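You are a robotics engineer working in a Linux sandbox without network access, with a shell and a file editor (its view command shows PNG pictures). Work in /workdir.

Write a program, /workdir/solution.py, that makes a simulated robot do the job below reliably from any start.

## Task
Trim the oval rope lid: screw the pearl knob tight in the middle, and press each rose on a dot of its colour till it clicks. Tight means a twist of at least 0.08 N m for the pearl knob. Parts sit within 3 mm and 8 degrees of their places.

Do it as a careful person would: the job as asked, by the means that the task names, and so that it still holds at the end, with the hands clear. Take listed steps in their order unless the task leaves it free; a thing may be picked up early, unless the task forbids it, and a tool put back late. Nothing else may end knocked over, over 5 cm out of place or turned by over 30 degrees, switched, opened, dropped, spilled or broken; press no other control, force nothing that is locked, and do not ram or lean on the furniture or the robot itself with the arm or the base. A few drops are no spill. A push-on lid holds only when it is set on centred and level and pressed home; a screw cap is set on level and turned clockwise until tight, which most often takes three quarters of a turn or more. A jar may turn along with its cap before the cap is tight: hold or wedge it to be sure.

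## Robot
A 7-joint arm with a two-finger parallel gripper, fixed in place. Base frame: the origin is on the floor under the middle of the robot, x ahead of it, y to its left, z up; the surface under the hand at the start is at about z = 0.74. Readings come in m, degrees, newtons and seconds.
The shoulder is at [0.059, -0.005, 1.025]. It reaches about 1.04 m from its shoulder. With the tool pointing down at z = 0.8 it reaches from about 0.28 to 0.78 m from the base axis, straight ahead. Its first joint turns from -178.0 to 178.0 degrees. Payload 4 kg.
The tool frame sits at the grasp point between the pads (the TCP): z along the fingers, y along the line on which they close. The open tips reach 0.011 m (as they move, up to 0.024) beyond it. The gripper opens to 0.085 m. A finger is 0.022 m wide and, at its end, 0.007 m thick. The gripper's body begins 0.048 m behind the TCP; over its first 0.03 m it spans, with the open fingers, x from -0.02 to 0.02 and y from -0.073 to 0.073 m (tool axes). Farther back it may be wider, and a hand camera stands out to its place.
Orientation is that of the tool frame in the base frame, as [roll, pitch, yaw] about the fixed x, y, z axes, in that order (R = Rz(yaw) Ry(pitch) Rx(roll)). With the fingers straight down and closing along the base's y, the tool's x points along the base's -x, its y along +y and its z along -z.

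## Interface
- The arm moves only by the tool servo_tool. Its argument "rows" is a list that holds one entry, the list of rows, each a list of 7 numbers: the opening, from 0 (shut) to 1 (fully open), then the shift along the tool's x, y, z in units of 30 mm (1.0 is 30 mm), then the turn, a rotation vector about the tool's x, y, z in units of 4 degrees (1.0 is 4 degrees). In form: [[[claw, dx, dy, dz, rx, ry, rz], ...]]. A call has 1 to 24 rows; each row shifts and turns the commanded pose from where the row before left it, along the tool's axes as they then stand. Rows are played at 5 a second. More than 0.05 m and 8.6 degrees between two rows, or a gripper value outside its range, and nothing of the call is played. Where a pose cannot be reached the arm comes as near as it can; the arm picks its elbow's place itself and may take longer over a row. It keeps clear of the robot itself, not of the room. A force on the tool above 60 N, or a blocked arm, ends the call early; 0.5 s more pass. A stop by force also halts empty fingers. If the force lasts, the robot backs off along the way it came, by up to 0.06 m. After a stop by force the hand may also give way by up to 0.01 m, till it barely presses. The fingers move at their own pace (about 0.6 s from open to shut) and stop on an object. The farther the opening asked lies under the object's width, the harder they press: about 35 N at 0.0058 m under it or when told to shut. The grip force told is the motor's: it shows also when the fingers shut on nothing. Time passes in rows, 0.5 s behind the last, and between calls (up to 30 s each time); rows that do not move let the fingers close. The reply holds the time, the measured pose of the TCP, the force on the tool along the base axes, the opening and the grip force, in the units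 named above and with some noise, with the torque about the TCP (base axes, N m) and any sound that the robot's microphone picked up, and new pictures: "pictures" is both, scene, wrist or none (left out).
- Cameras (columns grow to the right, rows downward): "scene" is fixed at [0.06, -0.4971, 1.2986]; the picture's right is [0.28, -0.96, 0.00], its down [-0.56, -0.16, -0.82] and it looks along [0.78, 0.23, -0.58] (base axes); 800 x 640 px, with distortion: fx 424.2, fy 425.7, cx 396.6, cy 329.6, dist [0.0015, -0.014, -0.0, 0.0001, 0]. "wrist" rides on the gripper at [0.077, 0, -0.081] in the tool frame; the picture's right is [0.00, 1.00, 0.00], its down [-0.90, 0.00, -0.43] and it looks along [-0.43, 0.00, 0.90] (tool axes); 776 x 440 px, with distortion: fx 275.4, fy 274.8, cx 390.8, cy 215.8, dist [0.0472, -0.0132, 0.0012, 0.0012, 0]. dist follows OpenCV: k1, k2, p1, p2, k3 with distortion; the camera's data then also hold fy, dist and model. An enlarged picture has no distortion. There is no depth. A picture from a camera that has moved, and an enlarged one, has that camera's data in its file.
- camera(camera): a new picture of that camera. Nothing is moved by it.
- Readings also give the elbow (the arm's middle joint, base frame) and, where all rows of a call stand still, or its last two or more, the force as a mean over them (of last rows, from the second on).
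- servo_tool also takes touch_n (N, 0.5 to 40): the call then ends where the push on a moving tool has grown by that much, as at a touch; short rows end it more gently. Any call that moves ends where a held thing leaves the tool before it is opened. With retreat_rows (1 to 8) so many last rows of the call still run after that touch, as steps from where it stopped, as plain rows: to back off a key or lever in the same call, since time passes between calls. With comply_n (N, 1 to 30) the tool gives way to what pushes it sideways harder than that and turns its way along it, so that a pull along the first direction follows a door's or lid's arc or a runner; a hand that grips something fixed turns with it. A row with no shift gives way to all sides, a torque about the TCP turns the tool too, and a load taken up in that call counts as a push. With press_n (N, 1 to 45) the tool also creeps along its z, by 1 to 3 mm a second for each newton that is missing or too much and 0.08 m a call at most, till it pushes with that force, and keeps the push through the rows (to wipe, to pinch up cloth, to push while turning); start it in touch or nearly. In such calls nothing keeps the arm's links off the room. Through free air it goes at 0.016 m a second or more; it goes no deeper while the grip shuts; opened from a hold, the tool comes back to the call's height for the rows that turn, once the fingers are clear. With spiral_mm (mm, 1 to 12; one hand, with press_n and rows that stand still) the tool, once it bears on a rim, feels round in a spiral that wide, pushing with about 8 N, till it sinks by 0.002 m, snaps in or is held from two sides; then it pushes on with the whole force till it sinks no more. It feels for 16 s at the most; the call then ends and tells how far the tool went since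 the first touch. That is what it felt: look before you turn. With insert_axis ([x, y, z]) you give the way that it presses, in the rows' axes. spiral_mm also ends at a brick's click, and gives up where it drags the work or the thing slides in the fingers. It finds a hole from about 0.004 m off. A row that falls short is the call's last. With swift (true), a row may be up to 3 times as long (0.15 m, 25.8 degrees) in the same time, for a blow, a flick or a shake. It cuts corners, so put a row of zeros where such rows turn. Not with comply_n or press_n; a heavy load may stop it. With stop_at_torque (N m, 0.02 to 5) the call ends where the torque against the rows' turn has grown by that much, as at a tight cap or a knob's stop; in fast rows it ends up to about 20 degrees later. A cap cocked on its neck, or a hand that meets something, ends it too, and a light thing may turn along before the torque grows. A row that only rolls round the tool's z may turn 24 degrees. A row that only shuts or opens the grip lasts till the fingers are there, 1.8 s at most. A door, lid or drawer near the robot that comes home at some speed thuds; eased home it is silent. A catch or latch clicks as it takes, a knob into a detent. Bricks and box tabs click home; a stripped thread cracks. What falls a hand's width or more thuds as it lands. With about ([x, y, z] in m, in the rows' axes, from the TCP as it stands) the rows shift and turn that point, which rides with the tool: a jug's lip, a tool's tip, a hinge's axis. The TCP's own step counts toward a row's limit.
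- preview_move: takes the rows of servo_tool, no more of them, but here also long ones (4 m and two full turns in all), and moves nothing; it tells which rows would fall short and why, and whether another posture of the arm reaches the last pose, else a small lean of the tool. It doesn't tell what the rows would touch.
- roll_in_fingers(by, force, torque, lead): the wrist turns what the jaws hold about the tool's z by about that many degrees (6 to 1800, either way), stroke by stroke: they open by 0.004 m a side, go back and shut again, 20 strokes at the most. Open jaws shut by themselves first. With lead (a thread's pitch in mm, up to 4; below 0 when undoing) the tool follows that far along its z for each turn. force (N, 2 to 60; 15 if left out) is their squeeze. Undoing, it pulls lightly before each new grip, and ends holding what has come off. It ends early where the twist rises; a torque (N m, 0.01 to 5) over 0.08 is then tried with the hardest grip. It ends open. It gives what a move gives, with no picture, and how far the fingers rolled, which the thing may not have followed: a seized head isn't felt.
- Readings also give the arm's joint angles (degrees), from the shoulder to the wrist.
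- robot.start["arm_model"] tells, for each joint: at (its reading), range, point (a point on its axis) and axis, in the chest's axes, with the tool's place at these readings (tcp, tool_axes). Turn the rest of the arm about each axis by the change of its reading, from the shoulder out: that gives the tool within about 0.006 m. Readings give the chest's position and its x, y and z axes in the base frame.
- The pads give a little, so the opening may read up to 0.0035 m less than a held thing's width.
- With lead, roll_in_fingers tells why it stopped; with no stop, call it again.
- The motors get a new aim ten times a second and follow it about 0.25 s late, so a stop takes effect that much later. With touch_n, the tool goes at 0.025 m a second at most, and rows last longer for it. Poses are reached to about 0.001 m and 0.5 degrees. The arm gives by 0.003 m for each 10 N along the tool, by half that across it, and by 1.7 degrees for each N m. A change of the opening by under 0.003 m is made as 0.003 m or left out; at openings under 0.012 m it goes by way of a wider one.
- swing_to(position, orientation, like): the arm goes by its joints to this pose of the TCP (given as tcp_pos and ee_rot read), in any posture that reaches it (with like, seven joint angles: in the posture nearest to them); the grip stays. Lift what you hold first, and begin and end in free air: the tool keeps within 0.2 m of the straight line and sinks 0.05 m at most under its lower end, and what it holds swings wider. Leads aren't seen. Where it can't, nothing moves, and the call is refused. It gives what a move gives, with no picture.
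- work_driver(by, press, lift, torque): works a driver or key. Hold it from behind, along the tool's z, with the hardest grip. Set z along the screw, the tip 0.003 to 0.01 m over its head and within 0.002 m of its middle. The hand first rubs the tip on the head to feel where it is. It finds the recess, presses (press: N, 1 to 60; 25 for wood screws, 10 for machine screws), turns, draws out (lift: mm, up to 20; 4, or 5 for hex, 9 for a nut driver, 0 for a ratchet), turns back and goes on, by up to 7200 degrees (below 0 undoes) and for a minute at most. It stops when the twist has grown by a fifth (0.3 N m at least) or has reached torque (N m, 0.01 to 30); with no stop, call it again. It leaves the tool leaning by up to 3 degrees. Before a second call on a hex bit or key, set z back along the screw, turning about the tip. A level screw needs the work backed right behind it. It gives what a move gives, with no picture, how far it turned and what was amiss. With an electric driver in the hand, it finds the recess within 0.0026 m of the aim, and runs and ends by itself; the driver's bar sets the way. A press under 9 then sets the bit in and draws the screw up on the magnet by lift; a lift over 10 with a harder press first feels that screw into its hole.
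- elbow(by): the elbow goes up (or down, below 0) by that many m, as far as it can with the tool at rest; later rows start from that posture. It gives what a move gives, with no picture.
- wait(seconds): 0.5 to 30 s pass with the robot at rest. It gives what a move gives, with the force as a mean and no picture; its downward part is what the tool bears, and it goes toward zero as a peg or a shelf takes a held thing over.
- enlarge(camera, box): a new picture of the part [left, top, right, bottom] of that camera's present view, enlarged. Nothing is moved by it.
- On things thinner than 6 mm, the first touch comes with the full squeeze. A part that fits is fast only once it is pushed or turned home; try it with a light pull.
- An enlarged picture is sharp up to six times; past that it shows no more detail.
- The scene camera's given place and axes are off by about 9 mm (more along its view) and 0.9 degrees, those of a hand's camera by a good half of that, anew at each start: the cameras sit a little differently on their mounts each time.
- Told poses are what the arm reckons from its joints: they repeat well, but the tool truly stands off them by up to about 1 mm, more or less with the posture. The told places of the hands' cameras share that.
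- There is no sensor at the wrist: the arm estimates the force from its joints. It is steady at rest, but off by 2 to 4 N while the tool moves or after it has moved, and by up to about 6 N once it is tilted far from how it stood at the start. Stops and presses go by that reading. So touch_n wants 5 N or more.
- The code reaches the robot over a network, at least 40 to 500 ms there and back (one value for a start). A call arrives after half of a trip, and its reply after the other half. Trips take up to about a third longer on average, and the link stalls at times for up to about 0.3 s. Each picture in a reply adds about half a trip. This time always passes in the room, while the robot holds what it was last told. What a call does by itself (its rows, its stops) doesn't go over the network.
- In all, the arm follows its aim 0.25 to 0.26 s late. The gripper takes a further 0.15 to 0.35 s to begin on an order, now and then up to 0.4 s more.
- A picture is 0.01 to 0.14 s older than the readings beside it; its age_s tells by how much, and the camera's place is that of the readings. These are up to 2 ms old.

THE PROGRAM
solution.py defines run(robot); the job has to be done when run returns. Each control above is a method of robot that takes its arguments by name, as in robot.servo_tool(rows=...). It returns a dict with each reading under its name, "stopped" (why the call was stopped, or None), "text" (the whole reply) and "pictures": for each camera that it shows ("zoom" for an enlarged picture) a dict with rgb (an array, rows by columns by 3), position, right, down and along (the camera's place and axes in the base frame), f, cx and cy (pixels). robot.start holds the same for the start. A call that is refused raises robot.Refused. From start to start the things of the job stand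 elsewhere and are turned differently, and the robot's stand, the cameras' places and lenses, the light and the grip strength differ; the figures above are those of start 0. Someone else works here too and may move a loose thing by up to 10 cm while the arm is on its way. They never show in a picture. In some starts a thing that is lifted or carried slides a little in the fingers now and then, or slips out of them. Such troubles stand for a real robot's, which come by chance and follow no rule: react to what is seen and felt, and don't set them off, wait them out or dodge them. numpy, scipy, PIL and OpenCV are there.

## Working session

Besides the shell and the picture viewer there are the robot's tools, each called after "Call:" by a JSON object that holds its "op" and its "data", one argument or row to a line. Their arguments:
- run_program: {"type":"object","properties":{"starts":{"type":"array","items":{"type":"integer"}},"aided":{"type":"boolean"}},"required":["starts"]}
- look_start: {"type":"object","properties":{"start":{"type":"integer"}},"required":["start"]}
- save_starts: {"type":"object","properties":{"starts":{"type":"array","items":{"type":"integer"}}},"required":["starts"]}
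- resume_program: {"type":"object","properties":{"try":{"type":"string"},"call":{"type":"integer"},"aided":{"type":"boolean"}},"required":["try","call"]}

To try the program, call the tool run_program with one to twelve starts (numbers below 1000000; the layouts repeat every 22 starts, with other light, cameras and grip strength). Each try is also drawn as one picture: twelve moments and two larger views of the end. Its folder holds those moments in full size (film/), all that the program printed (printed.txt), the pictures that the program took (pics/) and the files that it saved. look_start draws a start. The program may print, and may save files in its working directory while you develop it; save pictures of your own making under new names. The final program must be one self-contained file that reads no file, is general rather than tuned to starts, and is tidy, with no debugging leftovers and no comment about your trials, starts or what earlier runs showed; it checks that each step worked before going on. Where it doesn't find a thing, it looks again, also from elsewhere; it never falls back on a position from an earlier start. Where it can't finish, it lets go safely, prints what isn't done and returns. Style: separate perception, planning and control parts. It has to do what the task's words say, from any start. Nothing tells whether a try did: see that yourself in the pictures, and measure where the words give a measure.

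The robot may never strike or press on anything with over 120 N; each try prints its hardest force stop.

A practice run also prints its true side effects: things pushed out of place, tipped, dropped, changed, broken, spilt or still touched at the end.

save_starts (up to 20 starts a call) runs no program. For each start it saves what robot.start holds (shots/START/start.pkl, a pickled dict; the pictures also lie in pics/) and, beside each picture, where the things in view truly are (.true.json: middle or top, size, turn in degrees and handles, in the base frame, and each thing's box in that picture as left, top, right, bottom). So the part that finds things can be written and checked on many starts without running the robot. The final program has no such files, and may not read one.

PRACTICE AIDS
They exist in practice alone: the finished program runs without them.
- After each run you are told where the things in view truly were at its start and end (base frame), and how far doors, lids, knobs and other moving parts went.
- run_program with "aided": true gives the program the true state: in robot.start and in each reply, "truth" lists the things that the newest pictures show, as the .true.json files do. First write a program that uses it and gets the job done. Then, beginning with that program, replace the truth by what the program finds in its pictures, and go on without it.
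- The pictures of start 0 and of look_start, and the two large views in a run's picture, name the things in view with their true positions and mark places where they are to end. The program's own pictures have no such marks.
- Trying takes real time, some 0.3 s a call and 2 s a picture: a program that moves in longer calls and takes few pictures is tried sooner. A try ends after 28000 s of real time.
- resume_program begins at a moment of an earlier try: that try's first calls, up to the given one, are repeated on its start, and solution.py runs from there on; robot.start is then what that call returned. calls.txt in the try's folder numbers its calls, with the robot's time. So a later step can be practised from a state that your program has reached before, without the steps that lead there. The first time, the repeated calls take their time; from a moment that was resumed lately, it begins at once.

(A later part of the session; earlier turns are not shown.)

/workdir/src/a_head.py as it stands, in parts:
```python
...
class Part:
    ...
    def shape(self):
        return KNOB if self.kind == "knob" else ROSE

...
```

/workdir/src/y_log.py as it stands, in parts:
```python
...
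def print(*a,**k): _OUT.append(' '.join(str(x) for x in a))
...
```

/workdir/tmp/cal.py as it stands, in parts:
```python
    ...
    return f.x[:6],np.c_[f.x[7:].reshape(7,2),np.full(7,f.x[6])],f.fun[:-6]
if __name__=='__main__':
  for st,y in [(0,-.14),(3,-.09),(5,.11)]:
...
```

```bash
cd /workdir; for s in 0 1; do grep -v '^  File\|^    [ ~a-z]' runs/011_start$s/trace.txt | tail -n +15 | sed 's/F=\[[^]]*\] T=[^ ]* //' | cut -c1-330; done
```

```text
#14 t=33.9 fit/line_up/set_opening  p=[0.6881, -0.1486, 0.8804] o=0.0459 g=0.2 q=[-3, 56, 28, 51, -23, 78, -73] ['mean force: [-0.45, 0.37, -0.69]']
#15 t=37.1 fit/line_up/travel/follow  p=[0.7776, -0.3575, 0.8231] o=0.0464 g=0.0 q=[-9, 73, 35, 32, -9, 62, -55] 
#16 fit/line_up/view/photo camera
#17 fit/line_up/view/photo enlarge
#18 t=40.8 fit/pick/follow  p=[0.7772, -0.3579, 0.8111] o=0.0464 g=0.1 q=[-9, 74, 35, 32, -9, 60, -55] 
#19 t=43.3 fit/pick/feel_to {'touch_n': 9.0} p=[0.7766, -0.3575, 0.7822] o=0.0459 g=0.0 q=[-9, 76, 37, 34, -12, 58, -56] 
#20 t=44.8 fit/pick/grip/set_opening  p=[0.777, -0.3572, 0.7832] o=0.0297 g=32.8 q=[-8, 76, 37, 33, -12, 58, -56] ['mean force: [0.42, 0.96, -0.02]']
#21 t=46.2 fit/pick/follow  p=[0.7773, -0.3573, 0.7951] o=0.0297 g=32.7 q=[-9, 75, 37, 33, -12, 59, -55] 
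#22 t=49.2 fit/put_down/travel/follow  p=[0.5845, -0.3972, 0.7952] o=0.0297 g=33.1 q=[-16, 78, 46, 28, -16, 91, -108] 
#23 t=51.1 fit/put_down/feel_to {'touch_n': 6.0} p=[0.5844, -0.3971, 0.7831] o=0.0297 g=33.3 q=[-16, 79, 46, 28, -16, 90, -108] 
#24 t=52.6 fit/put_down/let_go/set_opening  p=[0.5846, -0.3971, 0.7807] o=0.0456 g=0.0 q=[-16, 79, 46, 29, -16, 90, -108] ['mean force: [0.37, -1.03, 1.85]']
#25 t=54.1 fit/put_down/let_go/follow  p=[0.5846, -0.397, 0.8204] o=0.0456 g=0.1 q=[-16, 76, 46, 27, -15, 94, -107] 
#26 t=57.2 fit/line_up/travel/follow  p=[0.4872, -0.3423, 0.8362] o=0.0456 g=0.1 q=[-30, 76, 9, 21, 6, 117, -155] ['out of reach, approached as far as the arm can: row 9 (row 9: joint 6 at its end (1 is at the shoulder); short by 0.007 m and 4.0 degrees)']
SETBACK the arm stopped on its way: out of reach
#27 t=58.7 fit/let_go/set_opening  p=[0.4871, -0.3423, 0.8358] o=0.0616 g=0.1 q=[-30, 77, 9, 21, 6, 118, -156] ['mean force: [-0.63, -1.49, -1.63]']
#28 t=60.0 fit/let_go/follow  p=[0.4873, -0.343, 0.8573] o=0.0616 g=0.1 q=[-28, 74, 24, 22, -6, 118, -152] ['out of reach, approached as far as the arm can: row 2 (row 2: joint 6 at its end (1 is at the shoulder); short by 0.018 m and 1.0 degrees)']
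Traceback (most recent call last):
<run_path>.Setback: the arm stopped on its way: out of reach

During handling of the above exception, another exception occurred:

Traceback (most recent call last):
<run_path>.Setback: the arm stopped on its way: out of reach

#14 t=33.4 fit/line_up/set_opening  p=[0.6808, 0.0125, 0.8806] o=0.046 g=0.1 q=[12, 52, 26, 60, -22, 73, -72] ['mean force: [0.07, 0.57, 0.45]']
#15 t=36.6 fit/line_up/travel/follow  p=[0.6799, -0.2104, 0.8199] o=0.0464 g=0.1 q=[-14, 59, 12, 52, -11, 70, 0] 
#16 fit/line_up/view/photo camera
#17 fit/line_up/view/photo enlarge
#18 t=39.9 fit/pick/follow  p=[0.6789, -0.2096, 0.8076] o=0.0464 g=0.0 q=[-14, 60, 12, 53, -11, 68, 0] 
#19 t=42.3 fit/pick/feel_to {'touch_n': 9.0} p=[0.6798, -0.2096, 0.7794] o=0.046 g=0.0 q=[-14, 62, 12, 54, -12, 65, 0] 
#20 t=43.6 fit/pick/grip/set_opening  p=[0.6799, -0.2096, 0.7798] o=0.0295 g=23.7 q=[-14, 62, 12, 54, -12, 65, 0] ['mean force: [0.47, 0.25, 1.37]']
#21 t=45.0 fit/pick/follow  p=[0.6796, -0.2098, 0.7917] o=0.0295 g=23.7 q=[-14, 61, 12, 53, -11, 67, 0] 
#22 t=48.0 fit/put_down/travel/follow  p=[0.6611, -0.2095, 0.7925] o=0.0295 g=23.4 q=[-9, 60, 26, 60, -25, 66, -60] 
#23 t=49.8 fit/put_down/feel_to {'touch_n': 6.0} p=[0.6615, -0.2099, 0.7799] o=0.0295 g=23.4 q=[-9, 61, 26, 60, -25, 64, -60] 
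#24 t=51.2 fit/put_down/let_go/set_opening  p=[0.661, -0.2099, 0.7782] o=0.046 g=0.1 q=[-9, 61, 26, 60, -25, 64, -60] ['mean force: [-0.23, -0.55, 1.43]']
#25 t=52.5 fit/put_down/let_go/follow  p=[0.6605, -0.21, 0.8173] o=0.046 g=0.1 q=[-9, 58, 26, 58, -24, 69, -61] 
#26 t=58.5 fit/line_up/travel/follow  p=[0.6618, -0.2043, 0.8314] o=0.046 g=0.0 q=[-3, 64, 15, 45, 10, 81, 68] 
#27 t=60.4 fit/line_up/travel/follow  p=[0.6619, -0.2043, 0.8227] o=0.046 g=0.1 q=[1, 56, 14, 66, 22, 59, 81] 
#28 fit/line_up/view/photo camera
#29 fit/line_up/view/photo enlarge
#30 t=66.3 fit/pick/travel/follow  p=[0.662, -0.2048, 0.8319] o=0.046 g=0.2 q=[-64, 82, -90, 88, 84, 61, 175] ['out of reach, approached as far as the arm can: row 18 (row 18: joint 7 at its end (1 is at the shoulder); short by 0.0 m and 5.0 degrees)']
SETBACK the arm stopped on its way: out of reach
#31 t=67.7 fit/let_go/set_opening  p=[0.6618, -0.2049, 0.8318] o=0.0619 g=0.0 q=[-64, 82, -90, 88, 84, 61, 175] ['mean force: [1.2, 1.25, 0.55]']
#32 t=69.1 fit/let_go/follow  p=[0.6614, -0.2048, 0.8709] o=0.0619 g=0.1 q=[-64, 83, -99, 86, 86, 70, 175] 
#33 t=70.5 fit/follow  p=[0.6613, -0.2042, 0.9205] o=0.0619 g=0.2 q=[-60, 87, -115, 83, 92, 86, 175] 
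#34 t=71.5 fit/search/shot_from/follow  p=[0.6611, -0.2044, 0.9205] o=0.0619 g=0.1 q=[-60, 87, -115, 83, 92, 86, 175] ['out of reach, approached as far as the arm can: row 1 (row 1: joint 7 at its end (1 is at the shoulder); short by 0.017 m and 7.0 degrees)']
Traceback (most recent call last):
<run_path>.Setback: the arm stopped on its way: out of reach

During handling of the above exception, another exception occurred:

Traceback (most recent call last):
<run_path>.Setback: the arm stopped on its way: out of reach
```

```bash
cd /workdir; cat > tmp/lg.py <<'E'
import sys,pickle,cv2,numpy as np
def load(run):
    L=pickle.load(open(f'/workdir/runs/{run}/log.pkl','rb'))
    for i,e in enumerate(L): e['n']=i+1; e['run']=run
    return L
def rgb(e): return cv2.imdecode(e['pic']['rgb'],1)
def sheet(ims,out,cols,w):
    t=[]
    for im,txt in ims:
        im=cv2.resize(np.ascontiguousarray(im[...,::-1]),(w,int(im.shape[0]*w/im.shape[1])),interpolation=cv2.INTER_AREA)
        for k,l in enumerate(txt.split('\n')): cv2.putText(im,l,(4,14+15*k),0,0.45,(0,0,0),3); cv2.putText(im,l,(4,14+15*k),0,0.45,(0,255,255),1)
        t.append(im)
    rows=[]
    for i in range(0,len(t),cols):
        r=t[i:i+cols]; h=max(x.shape[0] for x in r)
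        rows.append(np.hstack([np.pad(x,((0,h-x.shape[0]),(0,0),(0,0))) for x in r]+[np.zeros((h,w,3),np.uint8)]*(cols-len(r))))
    cv2.imwrite(out,np.vstack(rows))
if __name__=='__main__':
    ims=[]
    for a in sys.argv[3:]:
        run,ns=a.split(':'); L=load(run)
        sel=[e for e in L if 'pic' in e and (str(e['n']) in ns.split(',') or (not ns[0].isdigit() and ns in e['tag']+' '+e['name']))]
        ims+=[(rgb(e),f"{run} #{e['n']} yaw {e['tool'][1]:.0f} lean {e['tool'][2]:.0f}") for e in sel]
    sheet(ims,'/workdir/tmp/m.png',int(sys.argv[1]),int(sys.argv[2]))
E
python3 tmp/lg.py 3 520 011_start1:16,17,28,29 011_start0:16,17; python3 - <<'E'
import sys; sys.path.insert(0,'/workdir/tmp'); import lg
L=lg.load('011_start1')
for n in (17,29): print([t for t in L[n-1]['reply']['truth'] if 'knob' in t['name']], L[n-1]['scene']['loose'])
print([e['reply']['ee_rot'] for e in L[18:30] if 'ee_rot' in e['reply']])
E
```

```text
[{'name': 'pearl knob', 'centre': [0.683, -0.211, 0.769], 'size': [0.03, 0.029, 0.037], 'yaw': -115.0, 'tilt': 88, 'foot_top_z': [0.754, 0.785]}] [('red', array([0.634     , 0.123     , 0.77382482]), array([0., 0., 1.])), ('pink', array([ 0.8       , -0.173     ,  0.77382482]), array([0., 0., 1.])), ('yellow', array([0.616     , 0.3       , 0.77382482]), array([0., 0., 1.])), ('red', array([0.682     , 0.333     , 0.77382482]), array([0., 0., 1.])), ('pink', array([ 0.773     , -0.102     ,  0.77382482]), array([0., 0., 1.])), ('yellow', array([ 0.664     , -0.367     ,  0.77382482]), array([0., 0., 1.])), ('knob', array([ 0.67982986, -0.21052174,  0.76982482]), array([-0.90575569,  0.42236081,  0.0348995 ]))]
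[{'name': 'pearl knob', 'centre': [0.661, -0.212, 0.769], 'size': [0.03, 0.029, 0.037], 'yaw': 176.0, 'tilt': 88, 'foot_top_z': [0.754, 0.785]}] [('red', array([0.634     , 0.123     , 0.77382482]), array([0., 0., 1.])), ('pink', array([ 0.8       , -0.173     ,  0.77382482]), array([0., 0., 1.])), ('yellow', array([0.616     , 0.3       , 0.77382482]), array([0., 0., 1.])), ('red', array([0.682     , 0.333     , 0.77382482]), array([0., 0., 1.])), ('pink', array([ 0.773     , -0.102     ,  0.77382482]), array([0., 0., 1.])), ('yellow', array([ 0.664     , -0.367     ,  0.77382482]), array([0., 0., 1.])), ('knob', array([ 0.66148182, -0.21018908,  0.76982482]), array([0.06450821, 0.99791718, 0.        ]))]
[[-179.8, 0.2, -24.9], [-179.8, 0.2, -24.9], [-179.9, 0.2, -24.9], [179.9, 0.3, -93.6], [179.9, 0.4, -93.6], [179.9, 0.4, -93.6], [179.8, 0.7, -93.6], [-179.8, 25.3, 59.9], [-179.7, 29.6, 86.4], [179.8, 29.7, -161.1]]
```

View /workdir/tmp/m.png

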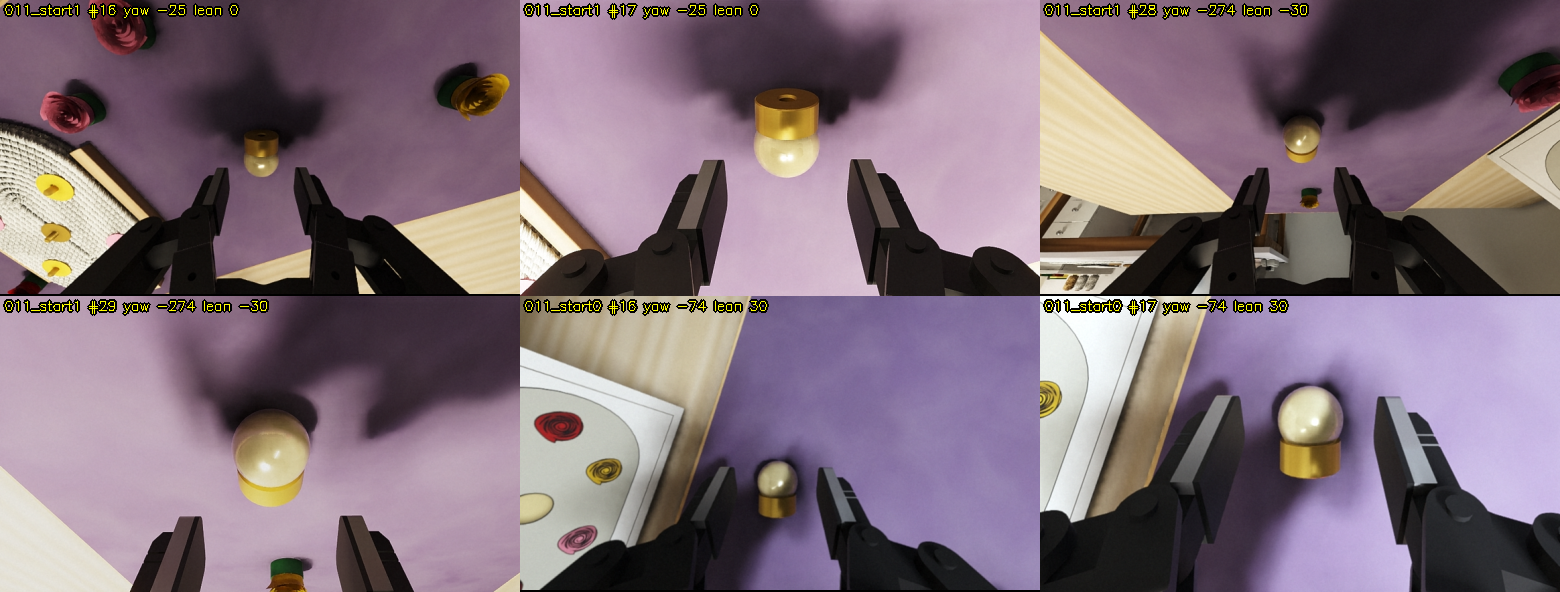

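```bash
cd /workdir; ls; ls src tmp runs; cat build.sh; wc -l src/*; cat src/a_head.py
```

```text
__pycache__
build.sh
pics
runs
shots
solution.py
src
start0
tmp
runs:
002_start1
003_start0
004_start0
004_start3
004_start5
005_start0
006_start9
007_start9
008_start9
009_start9
010_start9
011_start0
011_start1

src:
a_head.py
b1_lid.py
c_plan.py
d_control.py
e_job.py
x_aided.py
y_log.py

tmp:
base.py
cal.py
g1.py
lg.py
lst.py
m.png
mont.py
s.png
t1.py
t_ik.py
w.png
#!/bin/bash
cd /workdir/src
case $1 in
 aided) cat a_head.py b1_lid.py x_aided.py c_plan.py d_control.py e_job.py y_log.py > ../solution.py;;
 log) cat a_head.py b1_lid.py b2_parts.py c_plan.py d_control.py e_job.py $2 y_log.py > ../solution.py;;
 final) cat a_head.py b1_lid.py b2_parts.py c_plan.py d_control.py e_job.py > ../solution.py;;
esac
python3 -m py_compile ../solution.py
  188 src/a_head.py
  227 src/b1_lid.py
  330 src/c_plan.py
  132 src/d_control.py
  189 src/e_job.py
   31 src/x_aided.py
   42 src/y_log.py
 1139 total
"""Trim the oval rope lid: screw on the pearl knob, then press the roses on the dots of their colours.

Parts of this file: the model of the job, perception, planning, control, and the job itself.
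Lengths are in metres, angles in degrees, places in the robot's base frame.
"""
from dataclasses import dataclass, replace

import cv2
import numpy as np
from scipy import ndimage
from scipy.optimize import least_squares, minimize
from scipy.spatial.transform import Rotation

# ======================================================================================
# Model of the job
# ======================================================================================

UP = np.array([0.0, 0.0, 1.0])
CUBE = np.array([(x, y, z) for x in (-1, 1) for y in (-1, 1) for z in (-1, 1)], float)
ROSE_COLOURS = ("red", "pink", "yellow")  # in the order of the leaflet

TABLE_HEIGHT = 0.74  # nominal; the true heights follow from the measured lid
BOARD_THICKNESS = 0.015
BOARD_HALF = np.array([0.16, 0.44])
LID_THICKNESS = 0.0163
JIG_HALF = np.array([0.128, 0.089])
PEG_HEIGHT = 0.009
THREAD_PITCH_MM = 1.0
THREAD_LENGTH = 0.006


@dataclass(frozen=True)
class Shape:
    """A part that is round about its axis: a foot with the socket, and a head to grip."""
    height: float
    head_radius: float
    head_level: float  # of the head's middle above the sole
    foot_radius: float
    foot_height: float


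ROSE = Shape(height=0.027, head_radius=0.016, head_level=0.019, foot_radius=0.013, foot_height=0.011)
KNOB = Shape(height=0.037, head_radius=0.015, head_level=0.022, foot_radius=0.014, foot_height=0.012)


@dataclass(frozen=True, eq=False)
class Part:
    kind: str  # "knob" or a rose's colour
    head: np.ndarray  # middle of the head
    axis: np.ndarray  # from the sole to the head

    @property
    def shape(self):
        return KNOB if self.kind == "knob" else ROSE

    @property
    def name(self):
        return "pearl knob" if self.kind == "knob" else f"{self.kind} rose"

    @property
    def sole(self):
        return self.head - self.shape.head_level * self.axis

    @property
    def middle(self):
        return self.sole + self.shape.height / 2 * self.axis

    @property
    def stance(self):
        return "upright" if self.axis[2] > 0.75 else "inverted" if self.axis[2] < -0.75 else "lying"

    @property
    def heading(self):
        return bearing(self.axis)


@dataclass(frozen=True, eq=False)
class Lid:
    centre: np.ndarray  # on its top
    yaw: float
    dots: tuple  # (kind of part, offset along and across the lid)

    def place(self, index):
        return self.centre + turn_z(self.yaw) @ np.append(self.dots[index][1], 0.0)

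    def kind(self, index):
        return self.dots[index][0]


@dataclass(frozen=True, eq=False)
class Pose:
    """A tool pose with a level closing line. The fingers lean from straight down toward yaw,
    which is also the side of the hand camera."""
    pos: np.ndarray
    yaw: float = 0.0
    lean: float = 0.0

    @property
    def axes(self):
        return turn_z(self.yaw) @ turn_y(-self.lean) @ np.diag([1.0, -1.0, -1.0])

    def shifted(self, offset):
        return replace(self, pos=self.pos + offset)

    def raised(self, height):
        return self.shifted(height * UP)

    def to_tool(self, part):
        return Part(part.kind, (part.head - self.pos) @ self.axes, part.axis @ self.axes)

    def to_base(self, part):
        return Part(part.kind, self.pos + self.axes @ part.head, self.axes @ part.axis)


class Setback(Exception):
    """A step did not work out; the job looks again and retries."""


def turn_z(angle):
    c, s = np.cos(np.radians(angle)), np.sin(np.radians(angle))
    return np.array([[c, -s, 0.0], [s, c, 0.0], [0.0, 0.0, 1.0]])


def turn_y(angle):
    c, s = np.cos(np.radians(angle)), np.sin(np.radians(angle))
    return np.array([[c, 0.0, s], [0.0, 1.0, 0.0], [-s, 0.0, c]])


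def bearing(vector):
    return float(np.degrees(np.arctan2(vector[1], vector[0])))


def wrap(angle):
    return (angle + 180.0) % 360.0 - 180.0


def angle_between(a, b):
    return float(np.degrees(np.arctan2(np.linalg.norm(np.cross(a, b)), np.dot(a, b))))


def level_distance(a, b):
    return float(np.hypot(a[0] - b[0], a[1] - b[1]))


def box_distance(points, centre, yaw, half):
    """Level distance of points from a rectangle, below zero inside it."""
    beyond = np.abs((points[..., :2] - centre[:2]) @ turn_z(yaw)[:2, :2]) - half
    return np.linalg.norm(np.maximum(beyond, 0.0), axis=-1) + np.minimum(beyond.max(axis=-1), 0.0)


class Scene:
    """What is known of the work place."""

    def __init__(self, lid, board_centre, board_yaw):
        self.lid = lid
        self.board_centre = board_centre
        self.board_yaw = board_yaw
        self.loose = []
        self.fitted = {}  # by the index of the dot

    def board_distance(self, points):
        return box_distance(points, self.board_centre, self.board_yaw, BOARD_HALF)

    def jig_distance(self, points):
        return box_distance(points, self.lid.centre, self.lid.yaw, JIG_HALF)

    def ground(self, points):
        """Height of the lid, the board or the table under points."""
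        top = self.lid.centre[2]
        below = np.where(self.board_distance(points) < 0, top - LID_THICKNESS, top - LID_THICKNESS - BOARD_THICKNESS)
        return np.where(self.jig_distance(points) < 0, top, below)

    def resting(self, kind, place, axis):
        """The part at rest with its head over place."""
        part = Part(kind, np.zeros(3), axis)
        shape = part.shape
        level = {"upright": shape.head_level, "lying": shape.head_radius,
                 "inverted": shape.height - shape.head_level}[part.stance]
        return replace(part, head=np.array([place[0], place[1], float(self.ground(np.asarray(place))) + level]))

    def seated(self, index):
        """The part as it is to end on a dot."""
        return self.resting(self.lid.kind(index), self.lid.place(index), UP)

    def swap(self, old, new):
        self.loose = [part for part in self.loose if part is not old] + ([new] if new else [])
```

```bash
cd /workdir; cat src/b1_lid.py
```

```text
# ======================================================================================
# Perception
# ======================================================================================

DOT_PATTERN = np.array([[0, 0], [82.2, 0], [-82.2, 0], [40.1, 45.1], [-40.1, -45.1], [40.1, -45.1], [-40.1, 45.1]]) / 1000
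DOT_RADIUS = 0.014


@dataclass(frozen=True, eq=False)
class Shot:
    """A picture of the hand camera, with the hand's state when it was taken."""
    picture: dict
    tool: Pose
    opening: float


class View:
    """A shot with the camera's mounting error (shift and turn in its own axes) taken out."""

    def __init__(self, shot, mount):
        picture = shot.picture
        told = Rotation.from_matrix(np.column_stack([picture["right"], picture["down"], picture["along"]]))
        self.shot = shot
        self.rgb = picture["rgb"]
        self.pos = picture["position"] + told.apply(mount[:3])
        self.axes = (told * Rotation.from_rotvec(mount[3:])).as_matrix()
        self.focal = np.array([picture["f"], picture.get("fy", picture["f"])])
        self.centre = np.array([picture["cx"], picture["cy"]])
        self.distortion = np.array(picture.get("dist", np.zeros(5)), float)
        self.size = np.array(self.rgb.shape[1::-1])

    def project(self, points):
        local = (points - self.pos) @ self.axes
        x, y = np.moveaxis(local[..., :2] / np.maximum(local[..., 2:], 1e-3), -1, 0)
        k1, k2, p1, p2, k3 = self.distortion
        r2 = np.minimum(x * x + y * y, 3.2)
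        radial = 1 + r2 * (k1 + r2 * (k2 + r2 * k3))
        return np.stack([x * radial + 2 * p1 * x * y + p2 * (r2 + 2 * x * x),
                         y * radial + 2 * p2 * x * y + p1 * (r2 + 2 * y * y)], -1) * self.focal + self.centre

    def pixels_per_metre(self, point):
        return self.focal[0] / max((point - self.pos) @ self.axes[:, 2], 0.01)

    def box_around(self, points):
        pixels = self.project(points)
        return np.clip(np.array([pixels.min(0), pixels.max(0) + 1]), 0, self.size).astype(int)

    def sample(self, image, points):
        pixels = np.clip(self.project(points), -10, 10000).astype(np.float32)
        return cv2.remap(image, pixels[..., 0], pixels[..., 1], cv2.INTER_LINEAR)

    def paint(self, mask, points, value):
        hull = cv2.convexHull(np.clip(self.project(points) * 16, -1e6, 1e6).astype(np.int32))
        cv2.fillConvexPoly(mask, hull, value, shift=4)

    def unhidden(self, parts=()):
        """One where neither the fingers nor the given parts are in the way."""
        mask = np.ones(self.rgb.shape[:2], np.float32)
        gap = self.shot.opening / 2
        tip = 0.024 - 0.0135 * (self.shot.opening / 0.085) ** 3
        blocks = [(0.012, (gap - 0.001, gap + 0.009), (tip + 0.001, tip - 0.039)),
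                  (0.015, (gap + 0.003, gap + 0.018), (tip - 0.012, tip - 0.045)),
                  (0.021, (gap - 0.006, gap + 0.036), (tip - 0.036, tip - 0.065)),
                  (0.021, (0.0, 0.075), (-0.045, -0.06))]
        for half, ys, zs in blocks:
            for side in (-1, 1):
                corners = np.array([(x, side * y, z) for x in (-half, half) for y in ys for z in zs])
                self.paint(mask, self.shot.tool.pos + corners @ self.shot.tool.axes.T, 0.0)
        for part in parts:
            self.paint(mask, part.middle + 1.12 * (outline_rings(part, 24) - part.middle), 0.0)
        return mask


def chroma(rgb):
    """Colour without brightness: the shares of red, green and blue."""
    lifted = rgb.astype(np.float32) + 8.0
    return lifted / lifted.sum(axis=-1, keepdims=True)


def is_purple(rgb):
    red, green, blue = np.moveaxis(chroma(rgb), -1, 0)
    return (blue > green + 0.02) & (red > green + 0.01) & (blue > red - 0.06)


class PlanView:
    """The work place seen from above, at one height."""
    CELL = 0.002
    CORNER = np.array([0.3, -0.9])

    def __init__(self, height):
        rows, columns = np.indices((350, 900))
        self.points = np.dstack([self.CORNER + np.dstack([rows, columns]) * self.CELL, np.full(rows.shape, height)])

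    def of(self, view, mask):
        return view.sample(mask.astype(np.float32) * view.unhidden(), self.points) > 0.5

    def board(self, views):
        """The cells that show the board's purple, and those within its outline."""
        purple = np.any([self.of(view, is_purple(view.rgb)) for view in views], axis=0)
        labels, count = ndimage.label(ndimage.binary_opening(purple, iterations=3))
        inside = np.zeros(purple.shape, np.uint8)
        if count:
            areas = np.bincount(labels.ravel())[1:]
            cells = np.argwhere(np.isin(labels, 1 + np.flatnonzero(areas > 0.15 * areas.max())))
            cv2.fillConvexPoly(inside, cv2.convexHull(cells[:, ::-1].astype(np.int32)), 1)
        return purple, inside > 0


def fit_dot(view, colours, clear, guess):
    """Middle and colour of the round dot near guess, or None."""
    angles = np.linspace(0, 2 * np.pi, 72, endpoint=False)
    spokes = np.stack([np.cos(angles), np.sin(angles), 0 * angles], axis=1)
    centre, radius = guess.copy(), DOT_RADIUS
    for span in (0.008, 0.004, 0.003):
        radii = radius + np.linspace(-span, span, 41)
        points = centre + spokes[:, None] * radii[None, :, None]
        usable = view.sample(clear, points).min(axis=1) > 0.99
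        if usable.sum() < 30:
            return None
        profiles = view.sample(colours, points[usable])
        inner = view.sample(colours, centre + spokes[usable, None] * radius * np.linspace(0.45, 0.7, 4)[None, :, None])
        colour, rope = np.median(inner, axis=(0, 1)), np.median(profiles[:, -4:], axis=(0, 1))
        contrast = colour - rope
        if np.linalg.norm(contrast) < 0.008:
            return None
        share = np.clip((profiles - rope) @ contrast / (contrast @ contrast), 0, 1.5)
        fall = -ndimage.gaussian_filter1d(share, 2.0, axis=1, order=1, mode="nearest")
        edge = spokes[usable, :2] * radii[fall.argmax(axis=1), None]
        fit = least_squares(lambda v: np.append(np.linalg.norm(edge - v[:2], axis=1) - v[2], v[2] - DOT_RADIUS),
                            [0, 0, radius], loss="cauchy", f_scale=3e-4, x_scale=1e-3)
        centre[:2] += fit.x[:2]
        radius = fit.x[2]
    if np.mean(np.abs(fit.fun) < 6e-4) < 0.6 or abs(radius - DOT_RADIUS) > 0.0025:
        return None
    return centre, contrast


def fit_dots(view, lid, indices, hiding=()):
    colours, clear = chroma(view.rgb), view.unhidden(hiding)
    found = {index: fit_dot(view, colours, clear, lid.place(index)) for index in indices}
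    return {index: dot for index, dot in found.items() if dot}


def name_dots(contrasts):
    """Kinds of the parts for the dots, from each dot's colour against the rope."""
    kinds = ["knob"]
    for red, green, blue in contrasts[1:]:
        kinds.append("yellow" if green - blue > 0.5 * (red - blue) else "red" if red > 0.18 else "pink")
    return kinds


def find_lid(view):
    """Rough place of the lid: the large thing on the board that bears the pattern of dots."""
    plan = PlanView(TABLE_HEIGHT + BOARD_THICKNESS + LID_THICKNESS)
    purple, inside = plan.board([view])
    other = inside & ~purple & plan.of(view, np.ones(view.rgb.shape[:2]))
    filled = ndimage.binary_fill_holes(other)
    core = ndimage.distance_transform_edt(filled) * plan.CELL > 0.05
    labels, count = ndimage.label(core)
    for label in range(1, count + 1):
        cells = plan.points[labels == label]
        if len(cells) < 200:
            continue
        long_side = np.linalg.eigh(np.cov(cells[:, :2].T))[1][:, 1]
        yaw = bearing(long_side * np.sign(long_side[0]))
        lid = Lid(cells.mean(axis=0), yaw, tuple((None, offset) for offset in DOT_PATTERN))
        for _ in range(2):
            dots = fit_dots(view, lid, range(len(DOT_PATTERN)))
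            if len(dots) >= 2:
                lid = align_lid(lid, {index: dot[0] for index, dot in dots.items()})
        if len(dots) >= 5:
            return lid
    return None


def align_lid(lid, places):
    """The lid shifted and turned onto the measured places of its dots."""
    def moved(v):
        return replace(lid, centre=lid.centre + [v[0], v[1], 0.0], yaw=lid.yaw + v[2] * 1000)

    def misses(v):
        return np.append([(moved(v).place(index) - place)[:2] for index, place in places.items()], 0.5 * v[2])

    return moved(least_squares(misses, np.zeros(3), loss="soft_l1", f_scale=0.002, x_scale=1e-3).x)


def calibrate(shots, lid):
    """The camera's mounting error and the lid's true place, from the dots in several shots."""
    mount = np.zeros(6)
    for _ in range(3):
        seen = []
        for shot in shots:
            view = View(shot, mount)
            dots = fit_dots(view, lid, range(len(lid.dots)))
            if dots:
                seen.append((shot, dots, view.project(np.array([dot[0] for dot in dots.values()]))))
        if len(seen) < 4:
            raise Setback("the dots of the lid were not seen well enough")

        def misses(v):
            guess = replace(lid, centre=v[6:9], yaw=v[9] * 1000)
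            terms = [0.3 * v[:6] / [0.004, 0.004, 0.012, 0.008, 0.008, 0.008]]
            for shot, dots, pixels in seen:
                view, places = View(shot, v[:6]), np.array([guess.place(index) for index in dots])
                terms.append(1000 * (view.project(places) - pixels).ravel() / view.pixels_per_metre(guess.centre))
            return np.concatenate(terms)

        fit = least_squares(misses, np.r_[mount, lid.centre, lid.yaw / 1000], loss="soft_l1", f_scale=0.5, x_scale=1e-3)
        mount, lid = fit.x[:6], replace(lid, centre=fit.x[6:9], yaw=fit.x[9] * 1000)
    contrasts = [[dots[index][1] for _, dots, _ in seen if index in dots] for index in range(len(lid.dots))]
    if np.median(np.abs(fit.fun)) > 0.8 or not all(contrasts):
        raise Setback("the views of the lid do not agree")
    kinds = name_dots([np.median(values, axis=0) for values in contrasts])
    return mount, replace(lid, dots=tuple(zip(kinds, DOT_PATTERN)))


def find_board(views, lid):
    """Middle and yaw of the board."""
    plan = PlanView(lid.centre[2] - LID_THICKNESS)
    cells = plan.points[plan.board(views)[1]]
    along = (cells[:, :2] @ turn_z(lid.yaw)[:2, :2]).astype(np.float32)
    (x, y), sides, angle = cv2.minAreaRect(along)
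    if np.abs(np.sort(sides) - 2 * BOARD_HALF).max() > 0.05:
        raise Setback("the board was not seen whole")
    return turn_z(lid.yaw) @ [x, y, 0.0], lid.yaw + (angle + 45) % 90 - 45
```

```bash
cd /workdir; cat src/c_plan.py
```

```text
# ======================================================================================
# Planning
# ======================================================================================

TIP_REACH = 0.0235  # of the finger tips beyond the TCP, with a part between them
FINGER_HALF_WIDTH = 0.011
FINGER_PLAY = 0.016  # the open fingers stand this much wider than the part
HOVER = 0.04
LEAN_RANGE = (-34.0, 64.0)  # beyond it the camera or the palm meets the board
FITTING_LEAN = {"knob": 0.0, "rose": 12.0}


@dataclass(frozen=True, eq=False)
class Grasp:
    pose: Pose
    width: float  # of the part between the pads

    @property
    def opening(self):
        return self.width + FINGER_PLAY


@dataclass(frozen=True, eq=False)
class Handling:
    """A grasp and, unless the part goes straight to the lid, where to set it down."""
    grasp: Grasp
    set_down: Pose = None


class Reach:
    """The arm as upper arm, forearm and hand, with the elbow up."""
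    LEAST_BEND = 20.0

    def __init__(self, start):
        model = start["arm_model"]
        points = np.array(model["point"])
        self.shoulder = points[1] + start["chest position"]
        self.upper = np.linalg.norm(points[3] - points[1])
        self.fore = np.linalg.norm(points[5] - points[3])
        self.hand = np.linalg.norm(np.array(model["tcp"]) - points[5])
        self.span = np.sqrt(self.upper ** 2 + self.fore ** 2
                            + 2 * self.upper * self.fore * np.cos(np.radians(self.LEAST_BEND)))

    def wrist(self, pose):
        return pose.pos - self.hand * pose.axes[:, 2] - self.shoulder

    def azimuth(self, place):
        return bearing(place[:2] - self.shoulder[:2])

    def joints(self, pose):
        """The seven joint angles, or None if the pose is too far."""
        wrist = self.wrist(pose)
        far = np.linalg.norm(wrist)
        if far > self.span + 1e-6:
            return None
        bend = np.arccos((far ** 2 - self.upper ** 2 - self.fore ** 2) / (2 * self.upper * self.fore))
        rise = np.arcsin(wrist[2] / far) + np.arctan2(self.fore * np.sin(bend), self.upper + self.fore * np.cos(bend))
        shoulder, elbow = 90.0 - np.degrees(rise), np.degrees(bend)
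        hand = (turn_z(bearing(wrist)) @ turn_y(shoulder + elbow)).T @ pose.axes @ turn_z(180.0)
        return np.array([bearing(wrist), shoulder, 0.0, elbow, -bearing(hand[:, 2]),
                         np.degrees(np.arccos(np.clip(hand[2, 2], -1, 1))), bearing(-hand[2])])

    def strain(self, pose):
        """Zero for an easy pose, growing toward joint limits and singular postures; None if out of reach."""
        joints = self.joints(pose)
        if joints is None:
            return None
        _, _, _, elbow, twist, flex, roll = np.abs(joints)
        if twist > 110 or roll > 150 or not 14 < flex < 111:
            return None
        return (max(0.0, 35 - elbow) + max(0.0, 30 - flex) + max(0.0, flex - 100) + max(0.0, roll - 110) / 2) / 15

    def pulled_in(self, pose):
        """The pose, moved toward the robot as far as needed to reach it."""
        wrist = self.wrist(pose)
        out = np.hypot(wrist[0], wrist[1])
        excess = max(0.0, out - np.sqrt(self.span ** 2 - wrist[2] ** 2))
        return pose.shifted(-excess / out * np.array([wrist[0], wrist[1], 0.0]))


def glide(reach, start, goal):
    """Closely spaced poses from start to goal, kept within reach."""
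    count = int(np.ceil(max(np.linalg.norm(goal.pos - start.pos) / 0.025,
                            np.hypot(goal.yaw - start.yaw, goal.lean - start.lean) / 7.0, 1)))
    return [reach.pulled_in(Pose(start.pos + t * (goal.pos - start.pos), start.yaw + t * (goal.yaw - start.yaw),
                                 start.lean + t * (goal.lean - start.lean)))
            for t in np.linspace(0, 1, count + 1)[1:]]


def hand_points(opening):
    """Points on the outside of the gripper, the camera and the wrist, in the tool frame."""
    def block(xs, ys, zs):
        return np.array([(x, side * y, z) for x in xs for y in ys for z in zs for side in (-1, 1)])

    gap = opening / 2
    ring = np.radians(np.arange(0, 360, 30))
    return np.vstack([
        block((-0.011, 0, 0.011), (gap, gap + 0.0075), (TIP_REACH, 0.012, 0.003)),
        block((-0.0135, 0, 0.0135), (gap, gap + 0.016), (0.0, -0.013)),
        block((-0.02, 0, 0.02), (gap - 0.005, gap + 0.012, gap + 0.028), (-0.02, -0.034)),
        block((-0.02, 0.02), (0.0, 0.02, 0.04, 0.06, 0.073), (-0.048, -0.063, -0.078)),
        block((0.058, 0.08, 0.1), (0.0, 0.022), (-0.07, -0.11)),
        block((0.06, 0.09), (0.0, 0.025, 0.048), (-0.15, -0.18)),
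        [(0.046 * np.cos(a), 0.046 * np.sin(a), z) for a in ring for z in (-0.085, -0.11, -0.135, -0.16, -0.22, -0.3)]])


def outline_rings(part, count=12):
    """Rings round the sole, the top of the foot, the middle of the head and the top."""
    shape = part.shape
    side = np.cross(part.axis, UP if abs(part.axis[2]) < 0.9 else [1.0, 0.0, 0.0])
    side /= np.linalg.norm(side)
    angles = np.linspace(0, 2 * np.pi, count, endpoint=False)[:, None]
    ring = np.cos(angles) * side + np.sin(angles) * np.cross(part.axis, side)
    levels = [(0.0, shape.foot_radius), (shape.foot_height, shape.foot_radius),
              (shape.head_level, shape.head_radius), (shape.height, shape.head_radius)]
    return np.vstack([part.sole + level * part.axis + radius * ring for level, radius in levels])


class Planner:
    """Chooses grasps, places to set parts down, and ways between poses."""

    def __init__(self, reach, scene):
        self.reach = reach
        self.scene = scene

    # ---- clearance

    def clearance(self, points, ignore=None):
        """Least distance of points from the lid, the leaflet, the room's sides and the other parts."""
        scene = self.scene
        height = points[:, 2]

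        def from_prism(level_gap, top):
            return np.hypot(np.maximum(level_gap, 0), np.maximum(height - top, 0)).min()

        def from_post(place, radius, top):
            return from_prism(np.linalg.norm(points[:, :2] - place[:2], axis=1) - radius, top)

        lid_top = scene.lid.centre[2]
        ahead, aside = ((points[:, :2] - scene.board_centre[:2]) @ turn_z(scene.board_yaw)[:2, :2]).T
        leaflet = BOARD_HALF[0] + 0.02 + 0.4 * (height - lid_top + LID_THICKNESS + BOARD_THICKNESS)
        gaps = [(leaflet - ahead).min(), BOARD_HALF[1] + 0.25 - np.abs(aside).max()]
        if ignore is None or scene.jig_distance(ignore.head) > 0:
            gaps.append(from_prism(scene.jig_distance(points), lid_top))
        if ignore is not None and scene.board_distance(ignore.head) > 0:
            gaps.append(from_prism(scene.board_distance(points), lid_top - LID_THICKNESS))
        gaps += [from_post(scene.lid.place(i), 0.003, lid_top + PEG_HEIGHT) for i in range(len(scene.lid.dots))]
        for part in scene.loose + list(scene.fitted.values()):
            if part is not ignore:
                shape = part.shape
                if part.stance == "lying":
                    gaps += [from_post(part.head, shape.head_radius + 0.002, part.head[2] + shape.head_radius),
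                             from_post(part.sole + 0.006 * part.axis, 0.016, part.head[2] + shape.head_radius)]
                else:
                    gaps.append(from_post(part.head, shape.head_radius, part.middle[2] + shape.height / 2))
        return min(gaps)

    def cost(self, pose, opening, part, hover=HOVER):
        """How awkward it is to stand at a part and to rise from there; None if it can't be done."""
        strains = [self.reach.strain(pose), self.reach.strain(pose.raised(hover))]
        if None in strains:
            return None
        room = self.clearance(pose.pos + hand_points(opening) @ pose.axes.T, ignore=part)
        if room < 0.002:
            return None
        return max(strains) + 4 * max(0.0, 1 - room / 0.012) ** 2

    # ---- grasps

    def grasp_pose(self, part, yaw, lean):
        """The head lies between the pads as deep as the ground under the finger tips allows."""
        pose = Pose(part.head, yaw, lean)
        cos, sin = np.cos(np.radians(lean)), abs(np.sin(np.radians(lean)))
        lacking = (TIP_REACH * cos + FINGER_HALF_WIDTH * sin + 0.003
                   - (part.head[2] - float(self.scene.ground(part.head))))
        back = float(np.clip(lacking / cos, 0.002, 0.013))
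        return pose.shifted(-back * pose.axes[:, 2]).raised(max(0.0, lacking - back * cos))

    def grasp_at(self, part, yaw, lean):
        lengthwise = part.stance == "lying" and abs(np.sin(np.radians(yaw - part.heading))) > 0.7
        pose = self.grasp_pose(part, yaw, lean)
        if lengthwise:
            return Grasp(pose.shifted((part.middle - part.head) * [1, 1, 0]), part.shape.height + 0.006)
        return Grasp(pose, 2 * part.shape.head_radius)

    def ranked_grasps(self, part, options):
        """The feasible ones of options (yaw, lean, penalty), best first."""
        azimuth = self.reach.azimuth(part.head)
        found = []
        for yaw, lean, penalty in options:
            grasp = self.grasp_at(part, azimuth + wrap(yaw - azimuth), lean)
            cost = self.cost(grasp.pose, grasp.opening, part)
            if cost is not None:
                found.append((cost + penalty + abs(wrap(yaw - azimuth)) / 120, grasp))
        return [grasp for _, grasp in sorted(found, key=lambda item: item[0])]

    def fitting_grasps(self, part):
        """Grasps with which an upright part can go onto the lid."""
        lean = FITTING_LEAN["knob" if part.kind == "knob" else "rose"]
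        return self.ranked_grasps(part, [(yaw, lean, 0.0) for yaw in range(-180, 180, 10)])

    def turning_grasps(self, part):
        """Grasps from which a quarter turn about the closing line brings a part nearer to upright."""
        low, high = LEAN_RANGE
        leans = [(high - 4, 0.0), (high, 0.3), (high - 8, 0.3), (low + 4, 0.5), (low, 0.8), (low + 8, 0.8)]
        if part.stance == "lying":
            return self.ranked_grasps(part, [(part.heading + (180 if lean > 0 else 0), lean, penalty)
                                             for lean, penalty in leans])
        return self.ranked_grasps(part, [(yaw, lean, penalty) for yaw in range(-180, 180, 15) for lean, penalty in leans])

    def moving_grasps(self, part):
        """Any grasps that can carry a part as it is."""
        if part.stance == "lying":
            yaws = [(part.heading + side + skew, abs(skew) / 10 + (0.7 if side % 180 else 0.0))
                    for side in (0, 90, 180, 270) for skew in (0, -8, 8, -16, 16)]
        else:
            yaws = [(yaw, 0.0) for yaw in range(-180, 180, 10)]
        return self.ranked_grasps(part, [(yaw, lean, penalty + abs(lean) / 40)
                                         for yaw, penalty in yaws for lean in range(-20, 61, 10)])

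    def onward_grasps(self, part):
        return self.fitting_grasps(part) if part.stance == "upright" else self.turning_grasps(part)

    # ---- handling

    def handling(self, part):
        """The next thing to do with a part so that it gets onto the lid."""
        if part.stance == "upright":
            for grasp in self.fitting_grasps(part):
                return Handling(grasp)
            options = []
        else:
            options = [(grasp, self.turned_lean(part, grasp.pose)) for grasp in self.turning_grasps(part)[:4]]
        options += [(grasp, grasp.pose.lean) for grasp in self.moving_grasps(part)[:8]]
        for grasp, lean in options:
            set_down = self.set_down_pose(part, grasp, lean)
            if set_down:
                return Handling(grasp, set_down)
        raise Setback(f"no way to take the {part.name} where it is")

    @staticmethod
    def turned_lean(part, pose):
        turn = angle_between(part.axis, UP) if part.stance == "lying" else 90.0
        return pose.lean - np.copysign(turn, pose.lean)

    def free_spots(self, part):
        """Open places on the board, with a cost that grows with the way there."""
        scene = self.scene
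        grid = np.array([(x, y, 0.0) for x in np.arange(-0.11, 0.081, 0.02) for y in np.arange(-0.38, 0.381, 0.02)])
        spots = scene.board_centre + grid @ turn_z(scene.board_yaw).T
        room = scene.jig_distance(spots) + 0.01
        for other in scene.loose:
            if other is not part:
                room = np.minimum(room, np.linalg.norm(spots[:, :2] - other.head[:2], axis=1) - 0.016)
        cost = (np.linalg.norm(spots[:, :2] - part.head[:2], axis=1) / 0.15 + np.maximum(0, 0.075 - room) / 0.02
                + np.maximum(0, scene.board_distance(spots) + 0.08) / 0.04)
        return [(cost[i], spots[i]) for i in np.argsort(cost) if room[i] > 0.04]

    def set_down_pose(self, part, grasp, lean):
        """Where to set a part down, the tool leaning as given, so that the next step is easy."""
        held = grasp.pose.to_tool(part)
        best_cost, best = np.inf, None
        for spot_cost, spot in self.free_spots(part):
            if spot_cost >= best_cost:
                break
            azimuth = self.reach.azimuth(spot)
            for yaw in azimuth + np.arange(-135, 136, 15):
                total = spot_cost + abs(yaw - grasp.pose.yaw) / 120
                if total >= best_cost:
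                    continue
                carried = Pose(np.zeros(3), yaw, lean).to_base(held)
                landed = self.scene.resting(part.kind, spot, carried.axis)
                pose = Pose(landed.head - carried.head, yaw, lean)
                cost = self.cost(pose, grasp.opening, part)
                if cost is None or total + cost >= best_cost:
                    continue
                onward = self.onward_cost(landed, part)
                if onward is not None and total + cost + onward < best_cost:
                    best_cost, best = total + cost + onward, pose
        return best

    def onward_cost(self, landed, part):
        """Cost of the following grasp, allowing for a landing that is a little off."""
        azimuth = self.reach.azimuth(landed.head)
        farther = replace(landed, head=landed.head + turn_z(azimuth) @ [0.015, 0.0, 0.0])
        if landed.stance == "lying":
            yaw = azimuth + wrap(landed.heading + 180 - azimuth)
            needed = [(yaw + skew, LEAN_RANGE[1] - 4) for skew in (-12, 12)]
        else:
            needed = [(azimuth, 0.0)]
        grasps = [self.grasp_at(farther, yaw, lean) for yaw, lean in needed]
        costs = [self.cost(grasp.pose, grasp.opening, part) for grasp in grasps]
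        return None if None in costs else max(costs)

    def fitting_pose(self, held, index, lean, near_yaw):
        """The pose in which a held part sits on its dot."""
        seated = self.scene.seated(index)
        opening = 2 * held.shape.head_radius + FINGER_PLAY
        found = []
        for yaw in self.reach.azimuth(seated.head) + np.arange(-60, 61, 10):
            pose = self.aligned(held, index, yaw, lean)
            cost = self.cost(pose, opening, seated, hover=0.025)
            if cost is not None:
                found.append((cost + abs(yaw - self.reach.azimuth(seated.head)) / 60 + abs(yaw - near_yaw) / 300, pose))
        if not found:
            raise Setback(f"no way to bring the {held.name} onto its dot")
        return min(found, key=lambda item: item[0])[1]

    def aligned(self, held, index, yaw, lean):
        carried = Pose(np.zeros(3), yaw, lean).to_base(held)
        return Pose(self.scene.lid.place(index) - carried.sole, yaw, lean)

    # ---- ways

    def route(self, start, goal, opening, held=None):
        """Up as far as the things in between need, across, and down to goal."""
        body = hand_points(opening)
        if held:
            body = np.vstack([body, outline_rings(held)])
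        margin = 0.008 if held else 0.02
        for lift in np.arange(0.0, 0.121, 0.005):
            level = min(start.pos[2], goal.pos[2]) + lift
            first, last = (pose.raised(max(0.0, level - pose.pos[2])) for pose in (start, goal))
            across = glide(self.reach, first, last)
            if all(self.clearance(pose.pos + body @ pose.axes.T) >= margin for pose in [first] + across):
                break
        way = (glide(self.reach, start, first) if level > start.pos[2] else []) + across
        return way + (glide(self.reach, last, goal) if level > goal.pos[2] else [])
```

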